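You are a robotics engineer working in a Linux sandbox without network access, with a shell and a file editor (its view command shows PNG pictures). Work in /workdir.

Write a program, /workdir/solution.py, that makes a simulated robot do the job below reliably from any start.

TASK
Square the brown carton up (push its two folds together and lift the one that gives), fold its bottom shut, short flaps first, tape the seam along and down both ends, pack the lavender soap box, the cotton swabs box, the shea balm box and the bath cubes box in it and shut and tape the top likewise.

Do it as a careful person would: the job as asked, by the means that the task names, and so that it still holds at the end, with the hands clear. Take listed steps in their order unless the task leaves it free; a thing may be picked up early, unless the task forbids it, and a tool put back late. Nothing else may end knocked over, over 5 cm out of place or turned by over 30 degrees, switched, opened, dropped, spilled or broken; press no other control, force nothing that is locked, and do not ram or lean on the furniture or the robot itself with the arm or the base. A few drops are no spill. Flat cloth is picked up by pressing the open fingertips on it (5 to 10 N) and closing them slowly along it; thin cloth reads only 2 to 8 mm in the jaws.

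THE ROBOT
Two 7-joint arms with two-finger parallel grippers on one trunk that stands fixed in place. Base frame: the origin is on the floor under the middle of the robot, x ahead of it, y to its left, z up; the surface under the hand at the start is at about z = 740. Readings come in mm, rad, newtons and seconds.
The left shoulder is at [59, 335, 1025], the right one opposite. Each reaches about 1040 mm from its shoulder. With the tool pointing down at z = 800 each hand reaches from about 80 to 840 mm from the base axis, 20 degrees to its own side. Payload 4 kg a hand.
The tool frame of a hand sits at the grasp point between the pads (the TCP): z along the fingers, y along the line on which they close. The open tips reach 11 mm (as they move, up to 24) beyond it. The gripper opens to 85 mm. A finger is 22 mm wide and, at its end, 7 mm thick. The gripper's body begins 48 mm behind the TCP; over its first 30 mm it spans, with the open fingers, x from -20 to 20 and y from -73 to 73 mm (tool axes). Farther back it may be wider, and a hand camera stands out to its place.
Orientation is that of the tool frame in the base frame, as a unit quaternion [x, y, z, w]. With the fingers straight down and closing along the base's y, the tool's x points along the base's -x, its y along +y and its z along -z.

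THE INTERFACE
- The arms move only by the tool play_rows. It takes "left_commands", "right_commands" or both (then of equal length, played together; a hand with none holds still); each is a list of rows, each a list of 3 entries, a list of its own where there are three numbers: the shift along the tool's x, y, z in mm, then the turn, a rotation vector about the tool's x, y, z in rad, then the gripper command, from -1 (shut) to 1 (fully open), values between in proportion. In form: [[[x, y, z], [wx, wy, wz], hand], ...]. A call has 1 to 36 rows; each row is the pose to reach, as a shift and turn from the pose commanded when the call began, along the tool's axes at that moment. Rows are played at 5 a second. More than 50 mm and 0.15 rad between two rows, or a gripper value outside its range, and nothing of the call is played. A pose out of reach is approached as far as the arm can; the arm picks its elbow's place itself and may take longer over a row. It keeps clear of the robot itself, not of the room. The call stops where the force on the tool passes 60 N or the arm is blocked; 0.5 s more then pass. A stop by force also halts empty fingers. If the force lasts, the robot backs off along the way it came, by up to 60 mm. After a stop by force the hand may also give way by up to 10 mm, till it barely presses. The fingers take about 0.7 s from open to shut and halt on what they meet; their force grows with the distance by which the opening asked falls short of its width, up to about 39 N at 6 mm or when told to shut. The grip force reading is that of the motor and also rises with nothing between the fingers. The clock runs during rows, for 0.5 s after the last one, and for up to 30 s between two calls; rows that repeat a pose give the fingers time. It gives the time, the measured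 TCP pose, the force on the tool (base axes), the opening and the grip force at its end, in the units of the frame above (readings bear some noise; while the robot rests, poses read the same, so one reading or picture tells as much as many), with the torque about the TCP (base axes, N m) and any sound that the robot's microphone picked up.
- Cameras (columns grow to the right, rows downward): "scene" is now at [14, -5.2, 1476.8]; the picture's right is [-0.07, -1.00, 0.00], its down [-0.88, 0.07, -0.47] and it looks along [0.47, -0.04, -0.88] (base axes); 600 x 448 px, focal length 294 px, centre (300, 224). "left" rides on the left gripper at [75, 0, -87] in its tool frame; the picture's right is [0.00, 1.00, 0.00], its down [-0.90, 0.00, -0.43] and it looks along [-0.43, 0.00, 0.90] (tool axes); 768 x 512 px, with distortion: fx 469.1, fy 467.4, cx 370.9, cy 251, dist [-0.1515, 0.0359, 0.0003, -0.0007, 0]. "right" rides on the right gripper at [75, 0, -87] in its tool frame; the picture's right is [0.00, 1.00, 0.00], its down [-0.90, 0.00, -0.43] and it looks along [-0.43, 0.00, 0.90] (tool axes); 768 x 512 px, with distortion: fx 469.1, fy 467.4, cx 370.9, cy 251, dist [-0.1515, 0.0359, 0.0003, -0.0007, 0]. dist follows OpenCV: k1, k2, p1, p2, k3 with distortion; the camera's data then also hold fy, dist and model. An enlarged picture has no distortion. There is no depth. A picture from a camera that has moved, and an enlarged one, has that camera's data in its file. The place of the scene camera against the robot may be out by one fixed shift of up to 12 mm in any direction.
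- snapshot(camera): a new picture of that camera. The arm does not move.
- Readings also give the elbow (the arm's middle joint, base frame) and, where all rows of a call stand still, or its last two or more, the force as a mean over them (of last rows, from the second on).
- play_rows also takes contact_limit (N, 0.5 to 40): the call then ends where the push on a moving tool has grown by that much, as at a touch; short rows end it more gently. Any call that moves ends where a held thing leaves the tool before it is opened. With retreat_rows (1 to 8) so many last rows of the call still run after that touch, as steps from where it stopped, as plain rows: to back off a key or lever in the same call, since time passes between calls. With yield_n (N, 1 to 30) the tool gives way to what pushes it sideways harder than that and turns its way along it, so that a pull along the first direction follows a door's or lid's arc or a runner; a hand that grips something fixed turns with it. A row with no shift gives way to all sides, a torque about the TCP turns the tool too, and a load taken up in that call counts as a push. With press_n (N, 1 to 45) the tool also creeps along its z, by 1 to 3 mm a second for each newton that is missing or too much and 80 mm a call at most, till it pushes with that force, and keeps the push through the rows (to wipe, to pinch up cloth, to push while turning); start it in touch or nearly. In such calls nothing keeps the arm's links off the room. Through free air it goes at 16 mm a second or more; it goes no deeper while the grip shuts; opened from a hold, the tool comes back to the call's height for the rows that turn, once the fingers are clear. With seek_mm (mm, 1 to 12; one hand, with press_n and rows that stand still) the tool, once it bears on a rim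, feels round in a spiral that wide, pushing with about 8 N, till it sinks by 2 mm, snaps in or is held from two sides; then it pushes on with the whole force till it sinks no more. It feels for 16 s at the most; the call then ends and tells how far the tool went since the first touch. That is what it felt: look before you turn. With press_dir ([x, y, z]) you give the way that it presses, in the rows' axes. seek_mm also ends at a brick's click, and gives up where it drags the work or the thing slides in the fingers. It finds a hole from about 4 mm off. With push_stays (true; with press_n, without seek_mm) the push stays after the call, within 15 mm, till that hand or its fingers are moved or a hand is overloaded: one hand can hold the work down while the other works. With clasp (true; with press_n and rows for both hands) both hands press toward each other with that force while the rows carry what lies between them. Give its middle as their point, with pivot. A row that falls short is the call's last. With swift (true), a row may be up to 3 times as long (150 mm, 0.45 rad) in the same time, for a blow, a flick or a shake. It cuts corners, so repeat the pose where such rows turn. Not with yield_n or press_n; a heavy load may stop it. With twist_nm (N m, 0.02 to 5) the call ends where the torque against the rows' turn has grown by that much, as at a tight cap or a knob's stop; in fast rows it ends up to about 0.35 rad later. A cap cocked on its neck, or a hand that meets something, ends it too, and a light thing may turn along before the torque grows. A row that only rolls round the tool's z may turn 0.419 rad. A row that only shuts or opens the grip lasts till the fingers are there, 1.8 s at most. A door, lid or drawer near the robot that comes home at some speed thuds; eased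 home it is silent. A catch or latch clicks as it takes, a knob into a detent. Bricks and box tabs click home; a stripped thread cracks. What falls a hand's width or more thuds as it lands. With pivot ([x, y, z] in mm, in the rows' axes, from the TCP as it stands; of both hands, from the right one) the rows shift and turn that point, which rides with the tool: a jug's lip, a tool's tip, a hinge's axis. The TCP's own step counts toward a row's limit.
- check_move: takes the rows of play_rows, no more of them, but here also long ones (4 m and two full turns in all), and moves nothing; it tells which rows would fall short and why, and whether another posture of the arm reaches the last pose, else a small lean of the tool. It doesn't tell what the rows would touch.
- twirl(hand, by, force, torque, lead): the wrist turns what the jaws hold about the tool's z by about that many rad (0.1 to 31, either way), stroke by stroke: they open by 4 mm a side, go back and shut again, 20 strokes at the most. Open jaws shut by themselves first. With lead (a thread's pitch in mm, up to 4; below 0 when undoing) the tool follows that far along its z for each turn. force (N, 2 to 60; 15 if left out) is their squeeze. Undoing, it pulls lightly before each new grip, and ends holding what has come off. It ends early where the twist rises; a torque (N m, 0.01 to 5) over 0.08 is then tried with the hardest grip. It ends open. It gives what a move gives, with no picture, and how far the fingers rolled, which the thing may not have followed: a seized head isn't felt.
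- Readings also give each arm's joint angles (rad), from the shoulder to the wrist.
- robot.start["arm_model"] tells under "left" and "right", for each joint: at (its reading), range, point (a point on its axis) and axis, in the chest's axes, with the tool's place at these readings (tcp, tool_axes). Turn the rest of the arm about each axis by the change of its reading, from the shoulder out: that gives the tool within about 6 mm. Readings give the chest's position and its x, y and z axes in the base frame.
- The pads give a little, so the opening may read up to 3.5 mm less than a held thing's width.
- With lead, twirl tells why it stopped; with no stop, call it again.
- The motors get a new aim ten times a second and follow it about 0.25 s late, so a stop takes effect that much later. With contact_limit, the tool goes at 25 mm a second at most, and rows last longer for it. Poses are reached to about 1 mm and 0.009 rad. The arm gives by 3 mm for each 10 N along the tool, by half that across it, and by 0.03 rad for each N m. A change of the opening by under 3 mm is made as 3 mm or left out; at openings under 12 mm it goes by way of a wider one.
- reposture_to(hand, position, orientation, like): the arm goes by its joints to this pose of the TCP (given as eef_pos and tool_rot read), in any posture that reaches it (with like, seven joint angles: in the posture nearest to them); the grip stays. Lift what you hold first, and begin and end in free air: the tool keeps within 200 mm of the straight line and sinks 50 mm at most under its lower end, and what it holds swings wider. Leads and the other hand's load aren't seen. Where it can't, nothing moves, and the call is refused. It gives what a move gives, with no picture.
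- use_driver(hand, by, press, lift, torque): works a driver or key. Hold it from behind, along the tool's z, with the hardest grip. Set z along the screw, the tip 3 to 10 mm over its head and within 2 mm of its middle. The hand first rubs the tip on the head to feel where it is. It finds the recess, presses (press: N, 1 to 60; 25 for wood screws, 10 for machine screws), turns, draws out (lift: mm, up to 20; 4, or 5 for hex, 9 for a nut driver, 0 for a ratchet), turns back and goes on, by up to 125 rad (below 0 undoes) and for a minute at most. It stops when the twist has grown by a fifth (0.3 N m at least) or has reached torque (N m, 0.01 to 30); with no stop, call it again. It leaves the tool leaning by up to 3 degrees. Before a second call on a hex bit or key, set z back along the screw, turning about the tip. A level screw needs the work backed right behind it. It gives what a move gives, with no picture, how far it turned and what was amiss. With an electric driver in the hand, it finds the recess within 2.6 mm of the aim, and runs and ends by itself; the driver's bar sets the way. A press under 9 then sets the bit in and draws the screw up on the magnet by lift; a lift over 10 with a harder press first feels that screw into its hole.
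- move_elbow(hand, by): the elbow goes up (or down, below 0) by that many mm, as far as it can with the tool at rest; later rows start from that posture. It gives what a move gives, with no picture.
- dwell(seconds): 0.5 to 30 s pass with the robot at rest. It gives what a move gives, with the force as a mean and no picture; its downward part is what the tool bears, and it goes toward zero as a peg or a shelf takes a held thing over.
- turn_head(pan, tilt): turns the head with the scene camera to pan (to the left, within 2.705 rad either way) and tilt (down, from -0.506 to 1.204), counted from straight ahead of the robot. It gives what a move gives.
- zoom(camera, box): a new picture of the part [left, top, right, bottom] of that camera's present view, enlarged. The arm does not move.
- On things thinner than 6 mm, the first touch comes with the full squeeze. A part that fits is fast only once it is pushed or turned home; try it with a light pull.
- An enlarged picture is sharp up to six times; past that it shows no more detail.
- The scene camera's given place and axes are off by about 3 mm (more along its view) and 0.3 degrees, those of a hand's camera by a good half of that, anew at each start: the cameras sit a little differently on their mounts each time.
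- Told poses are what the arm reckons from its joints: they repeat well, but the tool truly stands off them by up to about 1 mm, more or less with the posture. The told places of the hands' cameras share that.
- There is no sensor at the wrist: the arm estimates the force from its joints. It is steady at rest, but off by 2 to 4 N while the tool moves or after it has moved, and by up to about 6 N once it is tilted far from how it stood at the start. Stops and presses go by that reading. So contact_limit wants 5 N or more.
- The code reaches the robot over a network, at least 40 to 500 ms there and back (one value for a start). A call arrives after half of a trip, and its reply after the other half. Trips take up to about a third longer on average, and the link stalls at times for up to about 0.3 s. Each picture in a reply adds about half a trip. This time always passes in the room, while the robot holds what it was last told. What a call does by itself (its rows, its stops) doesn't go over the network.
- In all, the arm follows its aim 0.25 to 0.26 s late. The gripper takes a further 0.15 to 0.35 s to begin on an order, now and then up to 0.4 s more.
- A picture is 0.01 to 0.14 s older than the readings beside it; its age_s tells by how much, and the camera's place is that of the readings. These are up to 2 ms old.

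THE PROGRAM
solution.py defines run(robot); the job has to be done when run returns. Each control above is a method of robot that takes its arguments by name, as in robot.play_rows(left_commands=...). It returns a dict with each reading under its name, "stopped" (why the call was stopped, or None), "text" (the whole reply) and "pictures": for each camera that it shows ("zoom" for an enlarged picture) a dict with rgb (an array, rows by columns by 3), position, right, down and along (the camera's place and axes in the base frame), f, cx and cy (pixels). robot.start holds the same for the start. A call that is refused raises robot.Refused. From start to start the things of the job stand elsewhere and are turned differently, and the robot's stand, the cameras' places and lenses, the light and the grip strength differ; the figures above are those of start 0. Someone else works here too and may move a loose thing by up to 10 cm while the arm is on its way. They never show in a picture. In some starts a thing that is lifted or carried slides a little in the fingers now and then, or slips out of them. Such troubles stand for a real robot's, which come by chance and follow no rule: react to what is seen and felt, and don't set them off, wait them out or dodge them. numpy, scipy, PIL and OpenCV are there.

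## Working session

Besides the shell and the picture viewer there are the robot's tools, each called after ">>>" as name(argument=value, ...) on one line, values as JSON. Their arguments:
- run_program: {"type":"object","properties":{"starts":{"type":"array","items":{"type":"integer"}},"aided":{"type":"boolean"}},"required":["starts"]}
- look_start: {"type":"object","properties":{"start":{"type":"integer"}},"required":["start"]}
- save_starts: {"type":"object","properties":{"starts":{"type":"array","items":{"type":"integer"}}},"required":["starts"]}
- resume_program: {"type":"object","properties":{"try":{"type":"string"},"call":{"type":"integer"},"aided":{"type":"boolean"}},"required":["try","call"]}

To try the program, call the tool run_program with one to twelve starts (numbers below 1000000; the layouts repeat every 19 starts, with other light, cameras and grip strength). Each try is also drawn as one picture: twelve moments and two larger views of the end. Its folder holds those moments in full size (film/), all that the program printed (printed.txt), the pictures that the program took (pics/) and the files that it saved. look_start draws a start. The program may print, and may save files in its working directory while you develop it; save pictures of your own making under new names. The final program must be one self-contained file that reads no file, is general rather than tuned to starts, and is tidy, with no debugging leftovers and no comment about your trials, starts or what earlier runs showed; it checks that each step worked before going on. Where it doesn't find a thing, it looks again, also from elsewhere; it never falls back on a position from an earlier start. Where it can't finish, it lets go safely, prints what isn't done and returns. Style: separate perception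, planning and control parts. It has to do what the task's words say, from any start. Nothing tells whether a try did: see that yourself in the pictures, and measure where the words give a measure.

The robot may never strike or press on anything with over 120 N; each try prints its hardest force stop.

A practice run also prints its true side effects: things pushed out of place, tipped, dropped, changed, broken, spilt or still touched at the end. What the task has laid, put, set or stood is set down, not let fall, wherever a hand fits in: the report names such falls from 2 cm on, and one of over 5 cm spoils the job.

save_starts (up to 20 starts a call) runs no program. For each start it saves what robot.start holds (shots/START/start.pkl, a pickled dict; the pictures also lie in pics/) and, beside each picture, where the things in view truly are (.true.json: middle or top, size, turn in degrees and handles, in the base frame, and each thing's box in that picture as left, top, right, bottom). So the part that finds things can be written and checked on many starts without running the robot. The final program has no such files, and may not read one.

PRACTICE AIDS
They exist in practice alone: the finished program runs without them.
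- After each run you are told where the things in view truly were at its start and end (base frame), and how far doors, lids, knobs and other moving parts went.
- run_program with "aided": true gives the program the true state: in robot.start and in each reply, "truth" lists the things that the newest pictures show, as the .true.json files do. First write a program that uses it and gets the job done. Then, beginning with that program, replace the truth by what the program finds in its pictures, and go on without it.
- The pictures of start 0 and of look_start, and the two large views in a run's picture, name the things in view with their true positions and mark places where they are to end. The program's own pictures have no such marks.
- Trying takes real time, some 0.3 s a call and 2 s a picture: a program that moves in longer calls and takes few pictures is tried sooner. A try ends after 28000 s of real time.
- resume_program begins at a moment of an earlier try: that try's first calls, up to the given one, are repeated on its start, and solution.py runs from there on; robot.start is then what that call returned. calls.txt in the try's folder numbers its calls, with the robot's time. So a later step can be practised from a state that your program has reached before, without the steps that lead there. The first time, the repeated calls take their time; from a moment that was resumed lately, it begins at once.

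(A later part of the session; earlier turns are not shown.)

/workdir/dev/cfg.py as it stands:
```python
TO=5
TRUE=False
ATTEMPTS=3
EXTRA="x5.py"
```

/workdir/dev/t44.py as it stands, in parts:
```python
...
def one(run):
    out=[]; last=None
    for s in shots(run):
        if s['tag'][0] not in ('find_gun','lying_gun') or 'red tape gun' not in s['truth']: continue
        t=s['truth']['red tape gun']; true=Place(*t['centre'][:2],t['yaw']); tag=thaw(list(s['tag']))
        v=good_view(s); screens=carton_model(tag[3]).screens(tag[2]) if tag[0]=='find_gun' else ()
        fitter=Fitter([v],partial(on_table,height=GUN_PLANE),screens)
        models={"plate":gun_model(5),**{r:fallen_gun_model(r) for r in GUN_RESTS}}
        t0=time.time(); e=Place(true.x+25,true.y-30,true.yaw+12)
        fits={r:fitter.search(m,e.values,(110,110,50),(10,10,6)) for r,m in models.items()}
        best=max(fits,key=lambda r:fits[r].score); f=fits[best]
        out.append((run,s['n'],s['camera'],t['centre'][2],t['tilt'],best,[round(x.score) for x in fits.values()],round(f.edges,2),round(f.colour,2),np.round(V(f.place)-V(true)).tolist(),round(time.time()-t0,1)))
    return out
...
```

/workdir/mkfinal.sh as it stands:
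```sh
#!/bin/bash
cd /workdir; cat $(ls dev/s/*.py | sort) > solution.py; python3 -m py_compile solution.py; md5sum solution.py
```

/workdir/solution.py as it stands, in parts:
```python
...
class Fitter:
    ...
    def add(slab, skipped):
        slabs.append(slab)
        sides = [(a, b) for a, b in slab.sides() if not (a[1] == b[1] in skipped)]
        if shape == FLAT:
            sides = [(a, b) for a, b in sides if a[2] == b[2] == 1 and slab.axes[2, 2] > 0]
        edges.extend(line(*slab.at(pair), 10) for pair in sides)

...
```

>>> run_program(starts=[191,199,200,207], aided=true)

```text
start 191: the program ran to its end; ended at 343 s after 139 calls; force stops 0; side effects: none; picture: runs/075_start191/film.png
truly, at the start (base frame, mm): brown carton middle [463.0, -148.0, 742.0], turned -121.0 degrees; lavender soap box middle [372.0, 165.0, 761.0], turned -30.0 degrees; brown carton inside top [425.0, -125.0, 818.0], turned -121.0 degrees; cotton swabs box middle [515.0, 232.0, 764.0], turned -30.0 degrees; shea balm box middle [450.0, 120.0, 764.0], turned -30.0 degrees; bath cubes box middle [438.0, 277.0, 762.0], turned -30.0 degrees; brown carton left top flap middle [554.0, -162.0, 748.0], turned to 0.0 degrees (shut 90.0, open 0.0); brown carton left wall middle [481.0, -118.0, 748.0], turned to 2.0 degrees (shut 90.0, open 0.0); brown carton front top flap middle [539.0, -194.0, 742.0], turned to 0.0 degrees (shut 90.0, open 0.0); brown carton left bottom flap middle [409.0, -74.0, 748.0], turned to 0.0 degrees (shut 90.0, open 0.0); brown carton front bottom flap middle [387.0, -102.0, 742.0], turned to 0.0 degrees (shut 90.0, open 0.0); grey goods tray middle [444.0, 199.0, 746.0], turned -30.0 degrees; brown carton back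 top flap middle [461.0, -322.0, 751.0], turned to 0.0 degrees (shut 90.0, open 0.0); brown carton back wall middle [385.0, -276.0, 751.0], turned to 178.0 degrees (shut 90.0, open 0.0); brown carton back bottom flap middle [309.0, -230.0, 751.0], turned to 0.0 degrees (shut 90.0, open 0.0); carton leaflet middle [808.0, -184.0, 873.0], turned -72.0 degrees
truly, at the end (base frame, mm): brown carton middle [404.0, -38.0, 866.0], turned -147.0 degrees; lavender soap box middle [372.0, 166.0, 761.0], turned -30.0 degrees; cotton swabs box middle [515.0, 232.0, 764.0], turned -30.0 degrees; shea balm box middle [450.0, 120.0, 764.0], turned -30.0 degrees; bath cubes box middle [438.0, 278.0, 762.0], turned -30.0 degrees; grey goods tray middle [444.0, 199.0, 746.0], turned -30.0 degrees; red tape gun middle [391.0, -260.0, 789.0], turned -13.0 degrees; brown carton back bottom flap middle [472.0, -145.0, 945.0], turned to 43.7 degrees (shut 90.0, open 0.0); brown carton back wall middle [487.0, -168.0, 866.0], turned to 90.1 degrees (shut 90.0, open 0.0); brown carton right bottom flap middle [383.0, -143.0, 916.0], turned to 86.5 degrees (shut 90.0, open 0.0); brown carton right wall middle [351.0, -163.0, 866.0], turned to 89.9 degrees (shut 90.0, open 0.0); brown carton front bottom flap middle [418.0, -61.0, 944.0], turned to 45.7 degrees (shut 90.0, open 0.0); brown carton left bottom flap middle [507.0, -63.0, 916.0], turned to 86.5 degrees (shut 90.0, open 0.0); brown carton left wall middle [539.0, -43.0, 866.0], turned to 89.9 degrees (shut 90.0, open 0.0); brown carton back top flap middle [487.0, -168.0, 778.0], turned to -1.4 degrees (shut 90.0, open 0.0); brown carton right top flap middle [351.0, -163.0, 782.0], turned to -0.0 degrees (shut 90.0, open 0.0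)
truly, parts that move: brown carton left top flap turns from 90 (shut) to 0 (open) degrees: 0 at the start, 0 to 0 on the way, 0 at the end; brown carton left wall turns from 90 (shut) to 0 (open) degrees: 2 at the start, 2 to 135 on the way, 89.9 at the end; brown carton front top flap turns from 90 (shut) to 0 (open) degrees: 0 at the start, 0 to 2.3 on the way, 1.5 at the end; brown carton left bottom flap turns from 90 (shut) to 0 (open) degrees: 0 at the start, 0 to 92.2 on the way, 86.5 at the end; brown carton front bottom flap turns from 90 (shut) to 0 (open) degrees: 0 at the start, 0 to 85.5 on the way, 45.7 at the end; brown carton back top flap turns from 90 (shut) to 0 (open) degrees: 0 at the start, -1.7 to 0.5 on the way, -1.4 at the end; brown carton back wall turns from 90 (shut) to 0 (open) degrees: 178 at the start, 45 to 178 on the way, 90.1 at the end; brown carton back bottom flap turns from 90 (shut) to 0 (open) degrees: 0 at the start, -0.5 to 85.9 on the way, 43.7 at the end
drop 101 0.46 [ 445 -304 1073] ([393, -257, 789], -15.0, 90)
Could not fetch at attempt 1: something is in the way beside the tape gun.
TROUBLE call 121 something is in the way beside the tape gun ['take_gun:2165', 'find_gun:2122', 'tip_gun_over:2146']
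Could not fetch at attempt 2: something is in the way beside the tape gun.
TROUBLE call 128 something is in the way beside the tape gun ['take_gun:2165', 'find_gun:2122', 'tip_gun_over:2146']
Could not fetch at attempt 3: something is in the way beside the tape gun.
TROUBLE call 135 something is in the way beside the tape gun ['take_gun:2165', 'find_gun:2122', 'tip_gun_over:2146']
FAILED Trouble gave up ['run:2709', '<module>:11']
s4=63 s5=82 432s real

start 199: the program ran to its end; ended at 629 s after 208 calls; force stops 0; side effects: none; picture: runs/075_start199/film.png
truly, at the start (base frame, mm): brown carton middle [447.0, -163.0, 742.0], turned -75.0 degrees; lavender soap box middle [620.0, 101.0, 761.0], turned 104.0 degrees; brown carton inside top [404.0, -175.0, 818.0], turned -75.0 degrees; cotton swabs box middle [472.0, 157.0, 764.0], turned 104.0 degrees; shea balm box middle [598.0, 189.0, 764.0], turned 104.0 degrees; bath cubes box middle [494.0, 70.0, 762.0], turned 104.0 degrees; brown carton back wall middle [485.0, -308.0, 751.0], turned to 178.0 degrees (shut 90.0, open 0.0); brown carton back top flap middle [571.0, -285.0, 751.0], turned to 0.0 degrees (shut 90.0, open 0.0); grey goods tray middle [546.0, 129.0, 746.0], turned 104.0 degrees; brown carton back bottom flap middle [400.0, -331.0, 751.0], turned to 0.0 degrees (shut 90.0, open 0.0); brown carton left wall middle [438.0, -129.0, 748.0], turned to 2.0 degrees (shut 90.0, open 0.0); brown carton front top flap middle [533.0, -140.0, 742.0], turned to 0.0 degrees (shut 90.0, open 0.0); brown carton left top flap middle [520.0, -107.0, 748.0], turned to 0.0 degrees (shut 90.0, open 0.0); brown carton front bottom flap middle [361.0, -186.0, 742.0], turned to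 0.0 degrees (shut 90.0, open 0.0); brown carton left bottom flap middle [356.0, -151.0, 748.0], turned to 0.0 degrees (shut 90.0, open 0.0); carton leaflet middle [757.0, -253.0, 873.0], turned -95.0 degrees
truly, at the end (base frame, mm): brown carton middle [354.0, -46.0, 866.0], turned -152.0 degrees; lavender soap box middle [620.0, 102.0, 761.0], turned 104.0 degrees; brown carton inside top [390.0, -114.0, 911.0], turned -152.0 degrees; cotton swabs box middle [472.0, 158.0, 764.0], turned 104.0 degrees; shea balm box middle [599.0, 189.0, 764.0], turned 104.0 degrees; bath cubes box middle [494.0, 71.0, 762.0], turned 104.0 degrees; grey goods tray middle [546.0, 130.0, 746.0], turned 104.0 degrees; brown carton back bottom flap middle [414.0, -158.0, 945.0], turned to 44.1 degrees (shut 90.0, open 0.0); red tape gun middle [432.0, -237.0, 769.0], turned -146.0 degrees; brown carton back wall middle [426.0, -182.0, 866.0], turned to 90.0 degrees (shut 90.0, open 0.0); brown carton right bottom flap middle [325.0, -149.0, 916.0], turned to 86.6 degrees (shut 90.0, open 0.0); brown carton right wall middle [292.0, -167.0, 866.0], turned to 90.0 degrees (shut 90.0, open 0.0); brown carton back top flap middle [426.0, -181.0, 778.0], turned to 0.9 degrees (shut 90.0, open 0.0); brown carton front bottom flap middle [367.0, -70.0, 944.0], turned to 45.5 degrees (shut 90.0, open 0.0); brown carton left bottom flap middle [455.0, -80.0, 916.0], turned to 86.4 degrees (shut 90.0, open 0.0); brown carton left wall middle [489.0, -62.0, 866.0], turned to 90.0 degrees (shut 90.0, open 0.0)
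truly, parts that move: brown carton back wall turns from 90 (shut) to 0 (open) degrees: 178 at the start, 45 to 178 on the way, 90 at the end; brown carton back top flap turns from 90 (shut) to 0 (open) degrees: 0 at the start, -0.5 to 1.4 on the way, 0.9 at the end; brown carton back bottom flap turns from 90 (shut) to 0 (open) degrees: 0 at the start, 0 to 86 on the way, 44.1 at the end; brown carton left wall turns from 90 (shut) to 0 (open) degrees: 2 at the start, 2 to 135 on the way, 90 at the end; brown carton front top flap turns from 90 (shut) to 0 (open) degrees: 0 at the start, -0.4 to 2.8 on the way, -0.4 at the end; brown carton left top flap turns from 90 (shut) to 0 (open) degrees: 0 at the start, 0 to 0 on the way, 0 at the end; brown carton front bottom flap turns from 90 (shut) to 0 (open) degrees: 0 at the start, 0 to 86.2 on the way, 45.5 at the end; brown carton left bottom flap turns from 90 (shut) to 0 (open) degrees: 0 at the start, 0 to 91.3 on the way, 86.4 at the end
drop 99 0.16 [ 412 -497 1009] ([309, -333, 767], 31.0, 174)
drop 153 0.17 [ 475 -466 1010] ([454, -471, 769], -71.0, 0)
drop 185 0.42 [ 444 -305 1066] ([432, -237, 769], -146.0, 0)
Could not put back at attempt 1: the tape gun is not to be seen.
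TROUBLE call 190 the tape gun is not to be seen ['find_gun:2116', 'g:2650', 'find_gun:1047']
Could not put back at attempt 2: the tape gun is not to be seen.
TROUBLE call 197 the tape gun is not to be seen ['find_gun:2116', 'g:2650', 'find_gun:1047']
Could not put back at attempt 3: the tape gun is not to be seen.
TROUBLE call 204 the tape gun is not to be seen ['find_gun:2116', 'g:2650', 'find_gun:1047']
back False 207 ([432, -237, 769], -146.0, 0) Place(x=448.25, y=-560.75, yaw=-10.1875)
s4=60 s5=79 771s real

start 200: the program ran to its end; ended at 440 s after 168 calls; force stops 0; side effects: none; picture: runs/075_start200/film.png
truly, at the start (base frame, mm): brown carton middle [403.0, -77.0, 742.0], turned -98.0 degrees; lavender soap box middle [506.0, 273.0, 761.0], turned 139.0 degrees; brown carton inside top [359.0, -70.0, 818.0], turned -98.0 degrees; cotton swabs box middle [353.0, 233.0, 764.0], turned 139.0 degrees; shea balm box middle [438.0, 331.0, 764.0], turned 139.0 degrees; bath cubes box middle [422.0, 174.0, 762.0], turned 139.0 degrees; brown carton left top flap middle [492.0, -54.0, 748.0], turned to 0.0 degrees (shut 90.0, open 0.0); brown carton left wall middle [408.0, -42.0, 748.0], turned to 2.0 degrees (shut 90.0, open 0.0); brown carton front top flap middle [491.0, -90.0, 742.0], turned to 0.0 degrees (shut 90.0, open 0.0); grey goods tray middle [430.0, 253.0, 746.0], turned 139.0 degrees; brown carton left bottom flap middle [324.0, -30.0, 748.0], turned to 0.0 degrees (shut 90.0, open 0.0); brown carton front bottom flap middle [315.0, -64.0, 742.0], turned to 0.0 degrees (shut 90.0, open 0.0); brown carton back top flap middle [469.0, -238.0, 751.0], turned to 0.0 degrees (shut 90.0, open 0.0); brown carton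 back wall middle [381.0, -225.0, 751.0], turned to 178.0 degrees (shut 90.0, open 0.0); carton leaflet middle [735.0, -124.0, 873.0], turned -94.0 degrees; brown carton back bottom flap middle [293.0, -212.0, 751.0], turned to 0.0 degrees (shut 90.0, open 0.0)
truly, at the end (base frame, mm): brown carton middle [411.0, -28.0, 866.0], turned -144.0 degrees; lavender soap box middle [506.0, 273.0, 761.0], turned 139.0 degrees; cotton swabs box middle [353.0, 233.0, 764.0], turned 139.0 degrees; shea balm box middle [438.0, 331.0, 764.0], turned 139.0 degrees; bath cubes box middle [422.0, 174.0, 762.0], turned 139.0 degrees; grey goods tray middle [430.0, 253.0, 746.0], turned 139.0 degrees; brown carton back bottom flap middle [485.0, -132.0, 945.0], turned to 44.2 degrees (shut 90.0, open 0.0); brown carton front bottom flap middle [427.0, -51.0, 943.0], turned to 47.3 degrees (shut 90.0, open 0.0); brown carton right bottom flap middle [396.0, -134.0, 915.0], turned to 86.7 degrees (shut 90.0, open 0.0); brown carton right wall middle [365.0, -156.0, 866.0], turned to 89.9 degrees (shut 90.0, open 0.0); brown carton left bottom flap middle [515.0, -48.0, 915.0], turned to 86.7 degrees (shut 90.0, open 0.0); brown carton back wall middle [500.0, -153.0, 866.0], turned to 90.1 degrees (shut 90.0, open 0.0); brown carton left wall middle [546.0, -26.0, 866.0], turned to 89.9 degrees (shut 90.0, open 0.0); red tape gun middle [226.0, -203.0, 769.0], turned -73.0 degrees; brown carton right top flap middle [365.0, -156.0, 782.0], turned to -0.0 degrees (shut 90.0, open 0.0)
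truly, parts that move: brown carton left top flap turns from 90 (shut) to 0 (open) degrees: 0 at the start, 0 to 0 on the way, 0 at the end; brown carton left wall turns from 90 (shut) to 0 (open) degrees: 2 at the start, 2 to 135 on the way, 89.9 at the end; brown carton front top flap turns from 90 (shut) to 0 (open) degrees: 0 at the start, 0 to 3.1 on the way, 1.8 at the end; brown carton left bottom flap turns from 90 (shut) to 0 (open) degrees: 0 at the start, 0 to 91.9 on the way, 86.7 at the end; brown carton front bottom flap turns from 90 (shut) to 0 (open) degrees: 0 at the start, 0 to 85.9 on the way, 47.3 at the end; brown carton back top flap turns from 90 (shut) to 0 (open) degrees: 0 at the start, 0 to 1.9 on the way, 1.6 at the end; brown carton back wall turns from 90 (shut) to 0 (open) degrees: 178 at the start, 45 to 178 on the way, 90.1 at the end; brown carton back bottom flap turns from 90 (shut) to 0 (open) degrees: 0 at the start, -0.1 to 84.8 on the way, 44.2 at the end
drop 101 0.14 [ 366 -458 1005] ([306, -450, 769], -36.0, 0)
drop 124 0.29 [ 326 -329 1040] ([226, -203, 769], -73.0, 0)
128    > find_gun (214 -256 22.6) plate err [ 47.3 -27.3  95.6] [e0.27 c0.00 n3 s0  1.3s] [e0.44 c0.70 n114 s35  5.3s]
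Could not fetch at attempt 1: the tape gun is not under the hand.
TROUBLE call 130 the tape gun is not under the hand ['hover_over_gun:2132', 'g:2650', 'lying_gun:1053']
Could not fetch at attempt 2: right hand out of reach, approached as far as the arm can: row 3 (row 3: joint 4, 7 at its end (1 is at the shoulder); short by 6.0 mm and 0.0 rad).
TROUBLE call 146 right hand out of reach, approached as far as the arm can: row 3 (row 3: joint 4, 7 at its end (1 is at the shoulder); short by 6.0 mm and 0.0 rad) ['take_gun:2169', 'grip_handle:2138', 'move:1737']
Could not fetch at attempt 3: right hand out of reach, approached as far as the arm can: row 3 (row 3: joint 4, 7 at its end (1 is at the shoulder); short by 6.0 mm and 0.0 rad).
TROUBLE call 163 right hand out of reach, approached as far as the arm can: row 3 (row 3: joint 4, 7 at its end (1 is at the shoulder); short by 6.0 mm and 0.0 rad) ['take_gun:2169', 'grip_handle:2138', 'move:1737']
FAILED Trouble gave up ['run:2709', '<module>:11']
s4=63 s5=82 500s real

start 207: the program ran to its end; ended at 373 s after 125 calls; force stops 0; side effects: wp gun on the floor; picture: runs/075_start207/film.png
truly, at the start (base frame, mm): brown carton middle [482.0, -231.0, 742.0], turned -73.0 degrees; lavender soap box middle [557.0, 128.0, 761.0], turned 149.0 degrees; brown carton inside top [439.0, -244.0, 818.0], turned -73.0 degrees; cotton swabs box middle [414.0, 62.0, 764.0], turned 149.0 degrees; shea balm box middle [480.0, 174.0, 764.0], turned 149.0 degrees; bath cubes box middle [491.0, 16.0, 762.0], turned 149.0 degrees; grey goods tray middle [486.0, 95.0, 746.0], turned 149.0 degrees; brown carton left wall middle [471.0, -198.0, 748.0], turned to 2.0 degrees (shut 90.0, open 0.0);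 brown carton left bottom flap middle [390.0, -223.0, 748.0], turned to 0.0 degrees (shut 90.0, open 0.0); brown carton front bottom flap middle [397.0, -258.0, 742.0], turned to 0.0 degrees (shut 90.0, open 0.0); brown carton back wall middle [527.0, -374.0, 751.0], turned to 178.0 degrees (shut 90.0, open 0.0); brown carton left top flap middle [552.0, -172.0, 748.0], turned to 0.0 degrees (shut 90.0, open 0.0); brown carton front top flap middle [567.0, -205.0, 742.0], turned to 0.0 degrees (shut 90.0, open 0.0); brown carton back bottom flap middle [442.0, -401.0, 751.0], turned to 0.0 degrees (shut 90.0, open 0.0); brown carton back top flap middle [611.0, -348.0, 751.0], turned to 0.0 degrees (shut 90.0, open 0.0); carton leaflet middle [803.0, -227.0, 873.0], turned -94.0 degrees
truly, at the end (base frame, mm): brown carton middle [341.0, -141.0, 866.0], turned -129.0 degrees; lavender soap box middle [557.0, 128.0, 761.0], turned 149.0 degrees; brown carton inside top [400.0, -190.0, 911.0], turned -129.0 degrees; cotton swabs box middle [414.0, 62.0, 764.0], turned 149.0 degrees; shea balm box middle [480.0, 174.0, 764.0], turned 149.0 degrees; bath cubes box middle [491.0, 16.0, 762.0], turned 149.0 degrees; brown carton right bottom flap middle [353.0, -246.0, 915.0], turned to 86.7 degrees (shut 90.0, open 0.0); brown carton back bottom flap middle [439.0, -221.0, 945.0], turned to 43.9 degrees (shut 90.0, open 0.0); brown carton right wall middle [329.0, -276.0, 866.0], turned to 90.0 degrees (shut 90.0, open 0.0); brown carton back wall middle [460.0, -238.0, 866.0], turned to 90.0 degrees (shut 90.0, open 0.0); brown carton right top flap middle [329.0, -276.0, 782.0], turned to -0.0 degrees (shut 90.0, open 0.0); brown carton front bottom flap middle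 [362.0, -158.0, 944.0], turned to 46.1 degrees (shut 90.0, open 0.0); brown carton back top flap middle [459.0, -238.0, 778.0], turned to 1.5 degrees (shut 90.0, open 0.0); grey goods tray middle [486.0, 95.0, 746.0], turned 149.0 degrees; brown carton left bottom flap middle [447.0, -133.0, 916.0], turned to 86.5 degrees (shut 90.0, open 0.0)
truly, parts that move: brown carton left wall turns from 90 (shut) to 0 (open) degrees: 2 at the start, 2 to 135 on the way, 90 at the end; brown carton left bottom flap turns from 90 (shut) to 0 (open) degrees: 0 at the start, 0 to 92.2 on the way, 86.5 at the end; brown carton front bottom flap turns from 90 (shut) to 0 (open) degrees: 0 at the start, 0 to 84 on the way, 46.1 at the end; brown carton back wall turns from 90 (shut) to 0 (open) degrees: 178 at the start, 45 to 178 on the way, 90 at the end; brown carton left top flap turns from 90 (shut) to 0 (open) degrees: 0 at the start, 0 to 0 on the way, 0 at the end; brown carton front top flap turns from 90 (shut) to 0 (open) degrees: 0 at the start, 0 to 1.7 on the way, 1.3 at the end; brown carton back bottom flap turns from 90 (shut) to 0 (open) degrees: 0 at the start, -0.2 to 86.7 on the way, 43.9 at the end; brown carton back top flap turns from 90 (shut) to 0 (open) degrees: 0 at the start, 0 to 1.7 on the way, 1.5 at the end
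7    > carton (481 -221 -72.4) tube 2 [0, 0, 0] err [-9.6  1.9  0.6] [e0.38 c0.66 n133 s36 [ 481.  -221.2  -72.4] 0.2s]
drop 99 0.22 [ 437 -546 1022] None
Could not fetch at attempt 1: the tape gun is not to be seen.
TROUBLE call 105 the tape gun is not to be seen ['find_gun:2116', 'g:2650', 'find_gun:1047']
Could not fetch at attempt 2: the tape gun is not to be seen.
TROUBLE call 113 the tape gun is not to be seen ['find_gun:2116', 'g:2650', 'find_gun:1047']
Could not fetch at attempt 3: the tape gun is not to be seen.
TROUBLE call 121 the tape gun is not to be seen ['find_gun:2116', 'g:2650', 'find_gun:1047']
FAILED Trouble gave up ['run:2709', '<module>:11']
s4=60 s5=80 504s real
```

```bash
cd /workdir/dev && export OMP_NUM_THREADS=1 && sed -i "s/if s\['tag'\]\[0\] not in ('find_gun','lying_gun')/if s['tag'][0] not in ('find_gun',)/" t44.py && time python3 t44.py '06[2456]_*' | tail -12
```

```text
066_start190 99 scene 767.0 176 cap [-1, 72, 0, 12] 0.4 0.93 [0.0, -7.0, 1.0] 1.6
066_start190 104 scene 767.0 176 cap [-9, 52, -7, 6] 0.33 0.95 [1.0, -7.0, 1.0] 1.4
066_start190 105 right 767.0 176 cap [0, 39, 1, 11] 0.42 0.75 [-0.0, -2.0, 1.0] 1.7
066_start190 107 scene 767.0 176 cap [-1, 75, -1, 14] 0.41 0.9 [-0.0, -5.0, 2.0] 1.3
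066_start190 112 scene 767.0 176 cap [-2, 65, -17, 9] 0.37 0.94 [0.0, -6.0, 1.0] 1.5
066_start190 113 right 767.0 176 cap [0, 40, 6, 12] 0.44 0.74 [-0.0, -2.0, 1.0] 1.9
066_start190 115 scene 767.0 176 cap [1, 75, 0, 15] 0.41 0.91 [0.0, -6.0, 1.0] 1.2
066_start190 120 scene 767.0 176 cap [-4, 60, -4, 8] 0.35 0.95 [0.0, -7.0, 1.0] 1.5
066_start190 121 right 767.0 176 cap [0, 39, 8, 11] 0.42 0.77 [0.0, -2.0, 1.0] 1.8
066_start190 123 scene 767.0 176 cap [-1, 72, -1, 13] 0.4 0.92 [0.0, -7.0, 1.0] 1.5
066_start190 127 scene 767.0 176 cap [-1, 72, -1, 13] 0.4 0.92 [0.0, -7.0, 1.0] 1.3
104 normal; margins [71.  79.  91.5]
real	1m42.852s
user	2m33.795s
sys	0m16.102s
```

```bash
cd /workdir && ./mkfinal.sh && python3 - <<'EOF'
import ast,re,collections
src=open('/workdir/solution.py').read(); t=ast.parse(src)
words=collections.Counter(re.findall(r'[A-Za-z_]\w*',src))
names=set()
for n in ast.walk(t):
    if isinstance(n,(ast.FunctionDef,ast.ClassDef)): names.add(n.name)
    if isinstance(n,ast.Name) and isinstance(n.ctx,ast.Store): names.add(n.id)
    if isinstance(n,ast.Attribute) and isinstance(n.ctx,ast.Store): names.add(n.attr)
    if isinstance(n,ast.alias): names.add((n.asname or n.name).split('.')[0])
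print('unused',[n for n in names if words[n]<2])
print('lines',src.count('\n'),'longest',max(map(len,src.splitlines())),'open(' in src, 'truth' in src)
EOF
cp solution.py solution_076.py
```

```text
295a8ceb54b77dbeac0b407bf5a68dc0  solution.py
unused []
lines 2404 longest 135 True False
```

>>> run_program(starts=[312,313,314,315,316,317,318,319,320,321,322,323])

```text
start 312: the program ran to its end; ended at 959 s after 367 calls; force stops 0; side effects: none; picture: runs/076_start312/film.png
truly, at the start (base frame, mm): brown carton middle [390.0, -275.0, 742.0], turned -90.0 degrees; lavender soap box middle [323.0, 34.0, 761.0], turned 4.0 degrees; brown carton inside top [346.0, -275.0, 818.0], turned -90.0 degrees; cotton swabs box middle [403.0, 170.0, 764.0], turned 4.0 degrees; shea balm box middle [413.0, 41.0, 764.0], turned 4.0 degrees; bath cubes box middle [313.0, 164.0, 762.0], turned 4.0 degrees; brown carton back top flap middle [479.0, -425.0, 751.0], turned to 0.0 degrees (shut 90.0, open 0.0); grey goods tray middle [363.0, 102.0, 746.0], turned 4.0 degrees; red tape gun middle [410.0, -670.0, 769.0], turned 0.0 degrees; brown carton back wall middle [390.0, -425.0, 751.0], turned to 178.0 degrees (shut 90.0, open 0.0); carton leaflet middle [720.0, -330.0, 873.0], turned -90.0 degrees; brown carton back bottom flap middle [301.0, -425.0, 751.0], turned to 0.0 degrees (shut 90.0, open 0.0); brown carton front top flap middle [479.0, -275.0, 742.0], turned to 0.0 degrees (shut 90.0, open 0.0); brown carton left wall middle [390.0, -240.0, 748.0], turned to 2.0 degrees (shut 90.0, open 0.0); brown carton left bottom flap middle [305.0, -240.0, 748.0], turned to 0.0 degrees (shut 90.0, open 0.0); brown carton left top flap middle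 [475.0, -240.0, 748.0], turned to 0.0 degrees (shut 90.0, open 0.0)
truly, at the end (base frame, mm): brown carton middle [489.0, -249.0, 792.0], turned -140.0 degrees; red tape gun middle [407.0, -667.0, 769.0], turned 0.0 degrees; brown carton right top flap middle [383.0, -237.0, 839.0], turned to 89.7 degrees (shut 90.0, open 0.0); brown carton front top flap middle [464.0, -220.0, 843.0], turned to 90.0 degrees (shut 90.0, open 0.0); brown carton right wall middle [354.0, -262.0, 792.0], turned to 89.8 degrees (shut 90.0, open 0.0); grey goods tray middle [363.0, 102.0, 746.0], turned 4.0 degrees; carton leaflet middle [720.0, -330.0, 873.0], turned -90.0 degrees; brown carton back top flap middle [414.0, -160.0, 843.0], turned to 90.0 degrees (shut 90.0, open 0.0); brown carton left top flap middle [496.0, -143.0, 839.0], turned to 89.7 degrees (shut 90.0, open 0.0)
truly, parts that move: brown carton back top flap turns from 90 (shut) to 0 (open) degrees: 0 at the start, -0.1 to 90.1 on the way, 90 at the end; brown carton back wall turns from 90 (shut) to 0 (open) degrees: 178 at the start, 45 to 178 on the way, 90.2 at the end; brown carton back bottom flap turns from 90 (shut) to 0 (open) degrees: 0 at the start, -0.5 to 90.1 on the way, 90 at the end; brown carton front top flap turns from 90 (shut) to 0 (open) degrees: 0 at the start, -0.4 to 90 on the way, 90 at the end; brown carton left wall turns from 90 (shut) to 0 (open) degrees: 2 at the start, 2 to 135 on the way, 89.8 at the end; brown carton left bottom flap turns from 90 (shut) to 0 (open) degrees: 0 at the start, 0 to 92.5 on the way, 89.7 at the end; brown carton left top flap turns from 90 (shut) to 0 (open) degrees: 0 at the start, 0 to 90.9 on the way, 89.7 at the end; brown carton front bottom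 flap turns from 90 (shut) to 0 (open) degrees: 0 at the start, 0 to 90.1 on the way, 90 at the end
Could not tape the bottom at attempt 1: the right hand has lost its hold.
The carton is packed, shut and taped.

start 313: the program ran to its end; ended at 839 s after 346 calls; force stops 0; side effects: none; picture: runs/076_start313/film.png
truly, at the start (base frame, mm): brown carton middle [447.0, -163.0, 742.0], turned -75.0 degrees; lavender soap box middle [620.0, 101.0, 761.0], turned 104.0 degrees; brown carton inside top [404.0, -175.0, 818.0], turned -75.0 degrees; cotton swabs box middle [472.0, 157.0, 764.0], turned 104.0 degrees; shea balm box middle [598.0, 188.0, 764.0], turned 104.0 degrees; bath cubes box middle [494.0, 70.0, 762.0], turned 104.0 degrees; grey goods tray middle [546.0, 129.0, 746.0], turned 104.0 degrees; brown carton front top flap middle [533.0, -141.0, 742.0], turned to 0.0 degrees (shut 90.0, open 0.0); brown carton left top flap middle [520.0, -108.0, 748.0], turned to 0.0 degrees (shut 90.0, open 0.0); brown carton left wall middle [438.0, -129.0, 748.0], turned to 2.0 degrees (shut 90.0, open 0.0); brown carton back top flap middle [571.0, -285.0, 751.0], turned to 0.0 degrees (shut 90.0, open 0.0); brown carton back wall middle [485.0, -308.0, 751.0], turned to 178.0 degrees (shut 90.0, open 0.0); carton leaflet middle [757.0, -254.0, 873.0], turned -95.0 degrees; brown carton left bottom flap middle [356.0, -151.0, 748.0], turned to 0.0 degrees (shut 90.0, open 0.0); brown carton front bottom flap middle [361.0, -186.0, 742.0], turned to 0.0 degrees (shut 90.0, open 0.0); brown carton back bottom flap middle [399.0, -331.0, 751.0], turned to 0.0 degrees (shut 90.0, open 0.0)
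truly, at the end (base frame, mm): brown carton middle [500.0, -218.0, 792.0], turned -139.0 degrees; red tape gun middle [448.0, -557.0, 769.0], turned -11.0 degrees; brown carton right top flap middle [394.0, -208.0, 839.0], turned to 89.7 degrees (shut 90.0, open 0.0); grey goods tray middle [546.0, 129.0, 746.0], turned 104.0 degrees; brown carton right wall middle [365.0, -232.0, 792.0], turned to 89.9 degrees (shut 90.0, open 0.0); brown carton front top flap middle [475.0, -189.0, 843.0], turned to 90.0 degrees (shut 90.0, open 0.0); brown carton back top flap middle [425.0, -130.0, 843.0], turned to 90.0 degrees (shut 90.0, open 0.0)
truly, parts that move: brown carton front top flap turns from 90 (shut) to 0 (open) degrees: 0 at the start, -0.4 to 90 on the way, 90 at the end; brown carton left top flap turns from 90 (shut) to 0 (open) degrees: 0 at the start, 0 to 90.4 on the way, 89.7 at the end; brown carton left wall turns from 90 (shut) to 0 (open) degrees: 2 at the start, 2 to 135 on the way, 89.9 at the end; brown carton back top flap turns from 90 (shut) to 0 (open) degrees: 0 at the start, -0.1 to 90 on the way, 90 at the end; brown carton back wall turns from 90 (shut) to 0 (open) degrees: 178 at the start, 45 to 178 on the way, 90.1 at the end; brown carton left bottom flap turns from 90 (shut) to 0 (open) degrees: 0 at the start, 0 to 91.9 on the way, 89.7 at the end; brown carton front bottom flap turns from 90 (shut) to 0 (open) degrees: 0 at the start, 0 to 90.1 on the way, 90 at the end; brown carton back bottom flap turns from 90 (shut) to 0 (open) degrees: 0 at the start, -0.2 to 90.1 on the way, 90 at the end
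The carton is packed, shut and taped.

start 314: the program ran to its end; ended at 884 s after 349 calls; force stops 0; side effects: none; picture: runs/076_start314/film.png
truly, at the start (base frame, mm): lavender soap box middle [506.0, 273.0, 761.0], turned 139.0 degrees; brown carton inside top [359.0, -70.0, 818.0], turned -98.0 degrees; cotton swabs box middle [353.0, 233.0, 764.0], turned 139.0 degrees; shea balm box middle [438.0, 331.0, 764.0], turned 139.0 degrees; bath cubes box middle [421.0, 174.0, 762.0], turned 139.0 degrees; carton leaflet middle [735.0, -124.0, 873.0], turned -94.0 degrees; brown carton back top flap middle [469.0, -238.0, 751.0], turned to 0.0 degrees (shut 90.0, open 0.0); brown carton front top flap middle [491.0, -89.0, 742.0], turned to 0.0 degrees (shut 90.0, open 0.0); brown carton left top flap middle [492.0, -54.0, 748.0], turned to 0.0 degrees (shut 90.0, open 0.0); brown carton back wall middle [381.0, -225.0, 751.0], turned to 178.0 degrees (shut 90.0, open 0.0); brown carton left wall middle [408.0, -42.0, 748.0], turned to 2.0 degrees (shut 90.0, open 0.0); grey goods tray middle [429.0, 253.0, 746.0], turned 139.0 degrees; brown carton back bottom flap middle [293.0, -212.0, 751.0], turned to 0.0 degrees (shut 90.0, open 0.0); brown carton front bottom flap middle [315.0, -64.0, 742.0], turned to 0.0 degrees (shut 90.0, open 0.0); brown carton left bottom flap middle [324.0, -29.0, 748.0], turned to 0.0 degrees (shut 90.0, open 0.0); small orange t-shirt middle [893.0, 250.0, 772.0], its own corners (two of the hem, then the upper outer ends) [[814.0, 245.0, 741.0], [886.0, 254.0, 741.0], [942.0, 151.0, 741.0], [838.0, 327.0, 741.0]], the middle of its top edge [977.0, 227.0, 745.0], 20% lying open
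truly, at the end (base frame, mm): brown carton middle [453.0, -134.0, 792.0], turned -125.0 degrees; red tape gun middle [394.0, -518.0, 769.0], turned -13.0 degrees; grey goods tray middle [429.0, 253.0, 746.0], turned 139.0 degrees; brown carton left wall middle [454.0, 2.0, 792.0], turned to 89.8 degrees (shut 90.0, open 0.0); brown carton left top flap middle [432.0, -30.0, 839.0], turned to 89.7 degrees (shut 90.0, open 0.0); brown carton right top flap middle [348.0, -150.0, 839.0], turned to 89.7 degrees (shut 90.0, open 0.0); brown carton right wall middle [326.0, -182.0, 792.0], turned to 89.8 degrees (shut 90.0, open 0.0)
truly, parts that move: brown carton back top flap turns from 90 (shut) to 0 (open) degrees: 0 at the start, 0 to 90 on the way, 90 at the end; brown carton front top flap turns from 90 (shut) to 0 (open) degrees: 0 at the start, -0.4 to 90 on the way, 90 at the end; brown carton left top flap turns from 90 (shut) to 0 (open) degrees: 0 at the start, 0 to 90.9 on the way, 89.7 at the end; brown carton back wall turns from 90 (shut) to 0 (open) degrees: 178 at the start, 45 to 178 on the way, 90.2 at the end; brown carton left wall turns from 90 (shut) to 0 (open) degrees: 2 at the start, 2 to 135 on the way, 89.8 at the end; brown carton back bottom flap turns from 90 (shut) to 0 (open) degrees: 0 at the start, -0.1 to 90.3 on the way, 90 at the end; brown carton front bottom flap turns from 90 (shut) to 0 (open) degrees: 0 at the start, 0 to 90.1 on the way, 90 at the end; brown carton left bottom flap turns from 90 (shut) to 0 (open) degrees: 0 at the start, 0 to 92 on the way, 89.7 at the end
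The carton is packed, shut and taped.

start 315: the program ran to its end; ended at 981 s after 383 calls; force stops 0; side effects: none; picture: runs/076_start315/film.png
truly, at the start (base frame, mm): brown carton middle [441.0, -196.0, 742.0], turned -82.0 degrees; lavender soap box middle [655.0, 55.0, 761.0], turned 96.0 degrees; brown carton inside top [397.0, -202.0, 818.0], turned -82.0 degrees; cotton swabs box middle [516.0, 131.0, 764.0], turned 96.0 degrees; shea balm box middle [646.0, 145.0, 764.0], turned 96.0 degrees; bath cubes box middle [526.0, 41.0, 762.0], turned 96.0 degrees; brown carton left top flap middle [521.0, -149.0, 748.0], turned to 0.0 degrees (shut 90.0, open 0.0); brown carton front top flap middle [529.0, -184.0, 742.0], turned to 0.0 degrees (shut 90.0, open 0.0); brown carton left wall middle [437.0, -161.0, 748.0], turned to 2.0 degrees (shut 90.0, open 0.0); carton leaflet middle [705.0, -322.0, 873.0], turned -91.0 degrees; brown carton back wall middle [462.0, -344.0, 751.0], turned to 178.0 degrees (shut 90.0, open 0.0); brown carton back top flap middle [550.0, -332.0, 751.0], turned to 0.0 degrees (shut 90.0, open 0.0); brown carton left bottom flap middle [353.0, -173.0, 748.0], turned to 0.0 degrees (shut 90.0, open 0.0); brown carton front bottom flap middle [353.0, -208.0, 742.0], turned to 0.0 degrees (shut 90.0, open 0.0); grey goods tray middle [586.0, 93.0, 746.0], turned 96.0 degrees; brown carton back bottom flap middle [374.0, -357.0, 751.0], turned to 0.0 degrees (shut 90.0, open 0.0)
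truly, at the end (base frame, mm): brown carton middle [474.0, -243.0, 792.0], turned -135.0 degrees; red tape gun middle [420.0, -705.0, 769.0], turned 0.0 degrees; brown carton right top flap middle [368.0, -241.0, 839.0], turned to 89.7 degrees (shut 90.0, open 0.0); brown carton front top flap middle [447.0, -216.0, 843.0], turned to 90.0 degrees (shut 90.0, open 0.0); brown carton right wall middle [341.0, -268.0, 792.0], turned to 89.9 degrees (shut 90.0, open 0.0); carton leaflet middle [705.0, -322.0, 873.0], turned -91.0 degrees; grey goods tray middle [586.0, 93.0, 746.0], turned 96.0 degrees; brown carton back top flap middle [393.0, -161.0, 843.0], turned to 90.0 degrees (shut 90.0, open 0.0); brown carton left top flap middle [472.0, -137.0, 839.0], turned to 89.7 degrees (shut 90.0, open 0.0)
truly, parts that move: brown carton left top flap turns from 90 (shut) to 0 (open) degrees: 0 at the start, 0 to 89.8 on the way, 89.7 at the end; brown carton front top flap turns from 90 (shut) to 0 (open) degrees: 0 at the start, -0.2 to 90 on the way, 90 at the end; brown carton left wall turns from 90 (shut) to 0 (open) degrees: 2 at the start, 2 to 135 on the way, 89.9 at the end; brown carton back wall turns from 90 (shut) to 0 (open) degrees: 178 at the start, 45 to 178 on the way, 90.1 at the end; brown carton back top flap turns from 90 (shut) to 0 (open) degrees: 0 at the start, 0 to 90 on the way, 90 at the end; brown carton left bottom flap turns from 90 (shut) to 0 (open) degrees: 0 at the start, 0 to 92.1 on the way, 89.7 at the end; brown carton front bottom flap turns from 90 (shut) to 0 (open) degrees: 0 at the start, 0 to 90 on the way, 90 at the end; brown carton back bottom flap turns from 90 (shut) to 0 (open) degrees: 0 at the start, -0.1 to 90.3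 on the way, 90 at the end
Could not square the carton up at attempt 1: the carton does not stay square.
The carton is packed, shut and taped.

start 316: the program ran to its end; ended at 831 s after 361 calls; force stops 0; side effects: none; picture: runs/076_start316/film.png
truly, at the start (base frame, mm): brown carton middle [436.0, -191.0, 742.0], turned -91.0 degrees; lavender soap box middle [497.0, 135.0, 761.0], turned 134.0 degrees; brown carton inside top [391.0, -190.0, 818.0], turned -91.0 degrees; cotton swabs box middle [341.0, 109.0, 764.0], turned 134.0 degrees; shea balm box middle [435.0, 199.0, 764.0], turned 134.0 degrees; bath cubes box middle [403.0, 45.0, 762.0], turned 134.0 degrees; grey goods tray middle [419.0, 122.0, 746.0], turned 134.0 degrees; carton leaflet middle [693.0, -295.0, 873.0], turned -81.0 degrees; brown carton left top flap middle [521.0, -158.0, 748.0], turned to 0.0 degrees (shut 90.0, open 0.0); brown carton front top flap middle [525.0, -193.0, 742.0], turned to 0.0 degrees (shut 90.0, open 0.0); brown carton left wall middle [437.0, -156.0, 748.0], turned to 2.0 degrees (shut 90.0, open 0.0); brown carton back top flap middle [521.0, -343.0, 751.0], turned to 0.0 degrees (shut 90.0, open 0.0); brown carton back wall middle [432.0, -341.0, 751.0], turned to 178.0 degrees (shut 90.0, open 0.0); brown carton left bottom flap middle [352.0, -154.0, 748.0], turned to 0.0 degrees (shut 90.0, open 0.0); brown carton front bottom flap middle [347.0, -189.0, 742.0], turned to 0.0 degrees (shut 90.0, open 0.0); brown carton back bottom flap middle [343.0, -339.0, 751.0], turned to 0.0 degrees (shut 90.0, open 0.0)
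truly, at the end (base frame, mm): brown carton middle [462.0, -248.0, 792.0], turned -130.0 degrees; red tape gun middle [379.0, -551.0, 769.0], turned -4.0 degrees; brown carton right top flap middle [356.0, -255.0, 839.0], turned to 89.7 degrees (shut 90.0, open 0.0); brown carton right wall middle [331.0, -285.0, 792.0], turned to 89.5 degrees (shut 90.0, open 0.0); brown carton front top flap middle [433.0, -223.0, 843.0], turned to 90.0 degrees (shut 90.0, open 0.0); grey goods tray middle [419.0, 122.0, 746.0], turned 134.0 degrees; brown carton back top flap middle [373.0, -174.0, 843.0], turned to 90.0 degrees (shut 90.0, open 0.0); carton leaflet middle [693.0, -295.0, 873.0], turned -81.0 degrees; brown carton left top flap middle [450.0, -142.0, 839.0], turned to 89.7 degrees (shut 90.0, open 0.0)
truly, parts that move: brown carton left top flap turns from 90 (shut) to 0 (open) degrees: 0 at the start, 0 to 91.2 on the way, 89.7 at the end; brown carton front top flap turns from 90 (shut) to 0 (open) degrees: 0 at the start, -0.3 to 90 on the way, 90 at the end; brown carton left wall turns from 90 (shut) to 0 (open) degrees: 2 at the start, 2 to 135 on the way, 89.5 at the end; brown carton back top flap turns from 90 (shut) to 0 (open) degrees: 0 at the start, -0.2 to 90 on the way, 90 at the end; brown carton back wall turns from 90 (shut) to 0 (open) degrees: 178 at the start, 45 to 178 on the way, 90.5 at the end; brown carton left bottom flap turns from 90 (shut) to 0 (open) degrees: 0 at the start, 0 to 93.1 on the way, 89.7 at the end; brown carton front bottom flap turns from 90 (shut) to 0 (open) degrees: 0 at the start, 0 to 90.3 on the way, 90 at the end; brown carton back bottom flap turns from 90 (shut) to 0 (open) degrees: 0 at the start, -0.3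 to 90.3 on the way, 90 at the end
The carton is packed, shut and taped.

start 317: the program ran to its end; ended at 806 s after 352 calls; force stops 0; side effects: none; picture: runs/076_start317/film.png
truly, at the start (base frame, mm): brown carton middle [441.0, -168.0, 742.0], turned -72.0 degrees; lavender soap box middle [566.0, 48.0, 761.0], turned 68.0 degrees; brown carton inside top [399.0, -182.0, 818.0], turned -72.0 degrees; cotton swabs box middle [478.0, 179.0, 764.0], turned 68.0 degrees; shea balm box middle [599.0, 132.0, 764.0], turned 68.0 degrees; bath cubes box middle [445.0, 96.0, 762.0], turned 68.0 degrees; grey goods tray middle [522.0, 114.0, 746.0], turned 68.0 degrees; brown carton back wall middle [487.0, -311.0, 751.0], turned to 178.0 degrees (shut 90.0, open 0.0); brown carton back top flap middle [572.0, -283.0, 751.0], turned to 0.0 degrees (shut 90.0, open 0.0); brown carton front top flap middle [526.0, -141.0, 742.0], turned to 0.0 degrees (shut 90.0, open 0.0); brown carton left wall middle [430.0, -135.0, 748.0], turned to 2.0 degrees (shut 90.0, open 0.0); brown carton left top flap middle [511.0, -108.0, 748.0], turned to 0.0 degrees (shut 90.0, open 0.0); brown carton back bottom flap middle [403.0, -338.0, 751.0], turned to 0.0 degrees (shut 90.0, open 0.0); brown carton front bottom flap middle [357.0, -195.0, 742.0], turned to 0.0 degrees (shut 90.0, open 0.0); brown carton left bottom flap middle [349.0, -161.0, 748.0], turned to 0.0 degrees (shut 90.0, open 0.0); carton leaflet middle [856.0, -190.0, 873.0], turned -78.0 degrees
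truly, at the end (base frame, mm): brown carton middle [501.0, -208.0, 792.0], turned -140.0 degrees; red tape gun middle [471.0, -555.0, 769.0], turned -2.0 degrees; grey goods tray middle [522.0, 114.0, 746.0], turned 68.0 degrees; brown carton right top flap middle [395.0, -197.0, 839.0], turned to 89.7 degrees (shut 90.0, open 0.0); brown carton right wall middle [365.0, -221.0, 792.0], turned to 89.8 degrees (shut 90.0, open 0.0); brown carton front top flap middle [476.0, -179.0, 843.0], turned to 90.0 degrees (shut 90.0, open 0.0); brown carton back top flap middle [426.0, -120.0, 843.0], turned to 90.0 degrees (shut 90.0, open 0.0)
truly, parts that move: brown carton back wall turns from 90 (shut) to 0 (open) degrees: 178 at the start, 45 to 178 on the way, 90.2 at the end; brown carton back top flap turns from 90 (shut) to 0 (open) degrees: 0 at the start, -0.2 to 90 on the way, 90 at the end; brown carton front top flap turns from 90 (shut) to 0 (open) degrees: 0 at the start, -0.3 to 90 on the way, 90 at the end; brown carton left wall turns from 90 (shut) to 0 (open) degrees: 2 at the start, 2 to 135 on the way, 89.8 at the end; brown carton left top flap turns from 90 (shut) to 0 (open) degrees: 0 at the start, 0 to 89.7 on the way, 89.7 at the end; brown carton back bottom flap turns from 90 (shut) to 0 (open) degrees: 0 at the start, -0.5 to 90.3 on the way, 90 at the end; brown carton front bottom flap turns from 90 (shut) to 0 (open) degrees: 0 at the start, 0 to 90 on the way, 90 at the end; brown carton left bottom flap turns from 90 (shut) to 0 (open) degrees: 0 at the start, 0 to 92 on the way, 89.7 at the end
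The carton is packed, shut and taped.

start 318: the program ran to its end; ended at 822 s after 344 calls; force stops 0; side effects: none; picture: runs/076_start318/film.png
truly, at the start (base frame, mm): brown carton middle [440.0, -129.0, 742.0], turned -61.0 degrees; lavender soap box middle [665.0, 184.0, 761.0], turned 82.0 degrees; brown carton inside top [401.0, -150.0, 818.0], turned -61.0 degrees; cotton swabs box middle [549.0, 292.0, 764.0], turned 82.0 degrees; shea balm box middle [678.0, 273.0, 764.0], turned 82.0 degrees; bath cubes box middle [536.0, 203.0, 762.0], turned 82.0 degrees; grey goods tray middle [607.0, 238.0, 746.0], turned 82.0 degrees; brown carton back wall middle [512.0, -261.0, 751.0], turned to 178.0 degrees (shut 90.0, open 0.0); brown carton back top flap middle [590.0, -218.0, 751.0], turned to 0.0 degrees (shut 90.0, open 0.0); brown carton back bottom flap middle [434.0, -303.0, 751.0], turned to 0.0 degrees (shut 90.0, open 0.0); brown carton left wall middle [423.0, -98.0, 748.0], turned to 2.0 degrees (shut 90.0, open 0.0); brown carton front top flap middle [518.0, -86.0, 742.0], turned to 0.0 degrees (shut 90.0, open 0.0); brown carton left top flap middle [498.0, -57.0, 748.0], turned to 0.0 degrees (shut 90.0, open 0.0); brown carton front bottom flap middle [362.0, -171.0, 742.0], turned to 0.0 degrees (shut 90.0, open 0.0); brown carton left bottom flap middle [349.0, -139.0, 748.0], turned to 0.0 degrees (shut 90.0, open 0.0); red tape gun middle [515.0, -497.0, 769.0], turned 11.0 degrees
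truly, at the end (base frame, mm): brown carton middle [511.0, -170.0, 792.0], turned -140.0 degrees; red tape gun middle [513.0, -499.0, 769.0], turned 12.0 degrees; grey goods tray middle [607.0, 238.0, 746.0], turned 82.0 degrees; brown carton right top flap middle [405.0, -158.0, 839.0], turned to 89.7 degrees (shut 90.0, open 0.0); brown carton right wall middle [375.0, -182.0, 792.0], turned to 89.8 degrees (shut 90.0, open 0.0); brown carton front top flap middle [486.0, -140.0, 843.0], turned to 90.0 degrees (shut 90.0, open 0.0)
truly, parts that move: brown carton back wall turns from 90 (shut) to 0 (open) degrees: 178 at the start, 45 to 178 on the way, 90.2 at the end; brown carton back top flap turns from 90 (shut) to 0 (open) degrees: 0 at the start, -0.1 to 90.1 on the way, 90.1 at the end; brown carton back bottom flap turns from 90 (shut) to 0 (open) degrees: 0 at the start, 0 to 90.3 on the way, 90 at the end; brown carton left wall turns from 90 (shut) to 0 (open) degrees: 2 at the start, 2 to 135 on the way, 89.8 at the end; brown carton front top flap turns from 90 (shut) to 0 (open) degrees: 0 at the start, -0.5 to 90.1 on the way, 90 at the end; brown carton left top flap turns from 90 (shut) to 0 (open) degrees: 0 at the start, 0 to 89.9 on the way, 89.7 at the end; brown carton front bottom flap turns from 90 (shut) to 0 (open) degrees: 0 at the start, 0 to 90.2 on the way, 90 at the end; brown carton left bottom flap turns from 90 (shut) to 0 (open) degrees: 0 at the start, 0 to 91.7 on the way, 89.7 at the end
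The carton is packed, shut and taped.

start 319: the program ran to its end; ended at 929 s after 375 calls; force stops 0; side effects: none; picture: runs/076_start319/film.png
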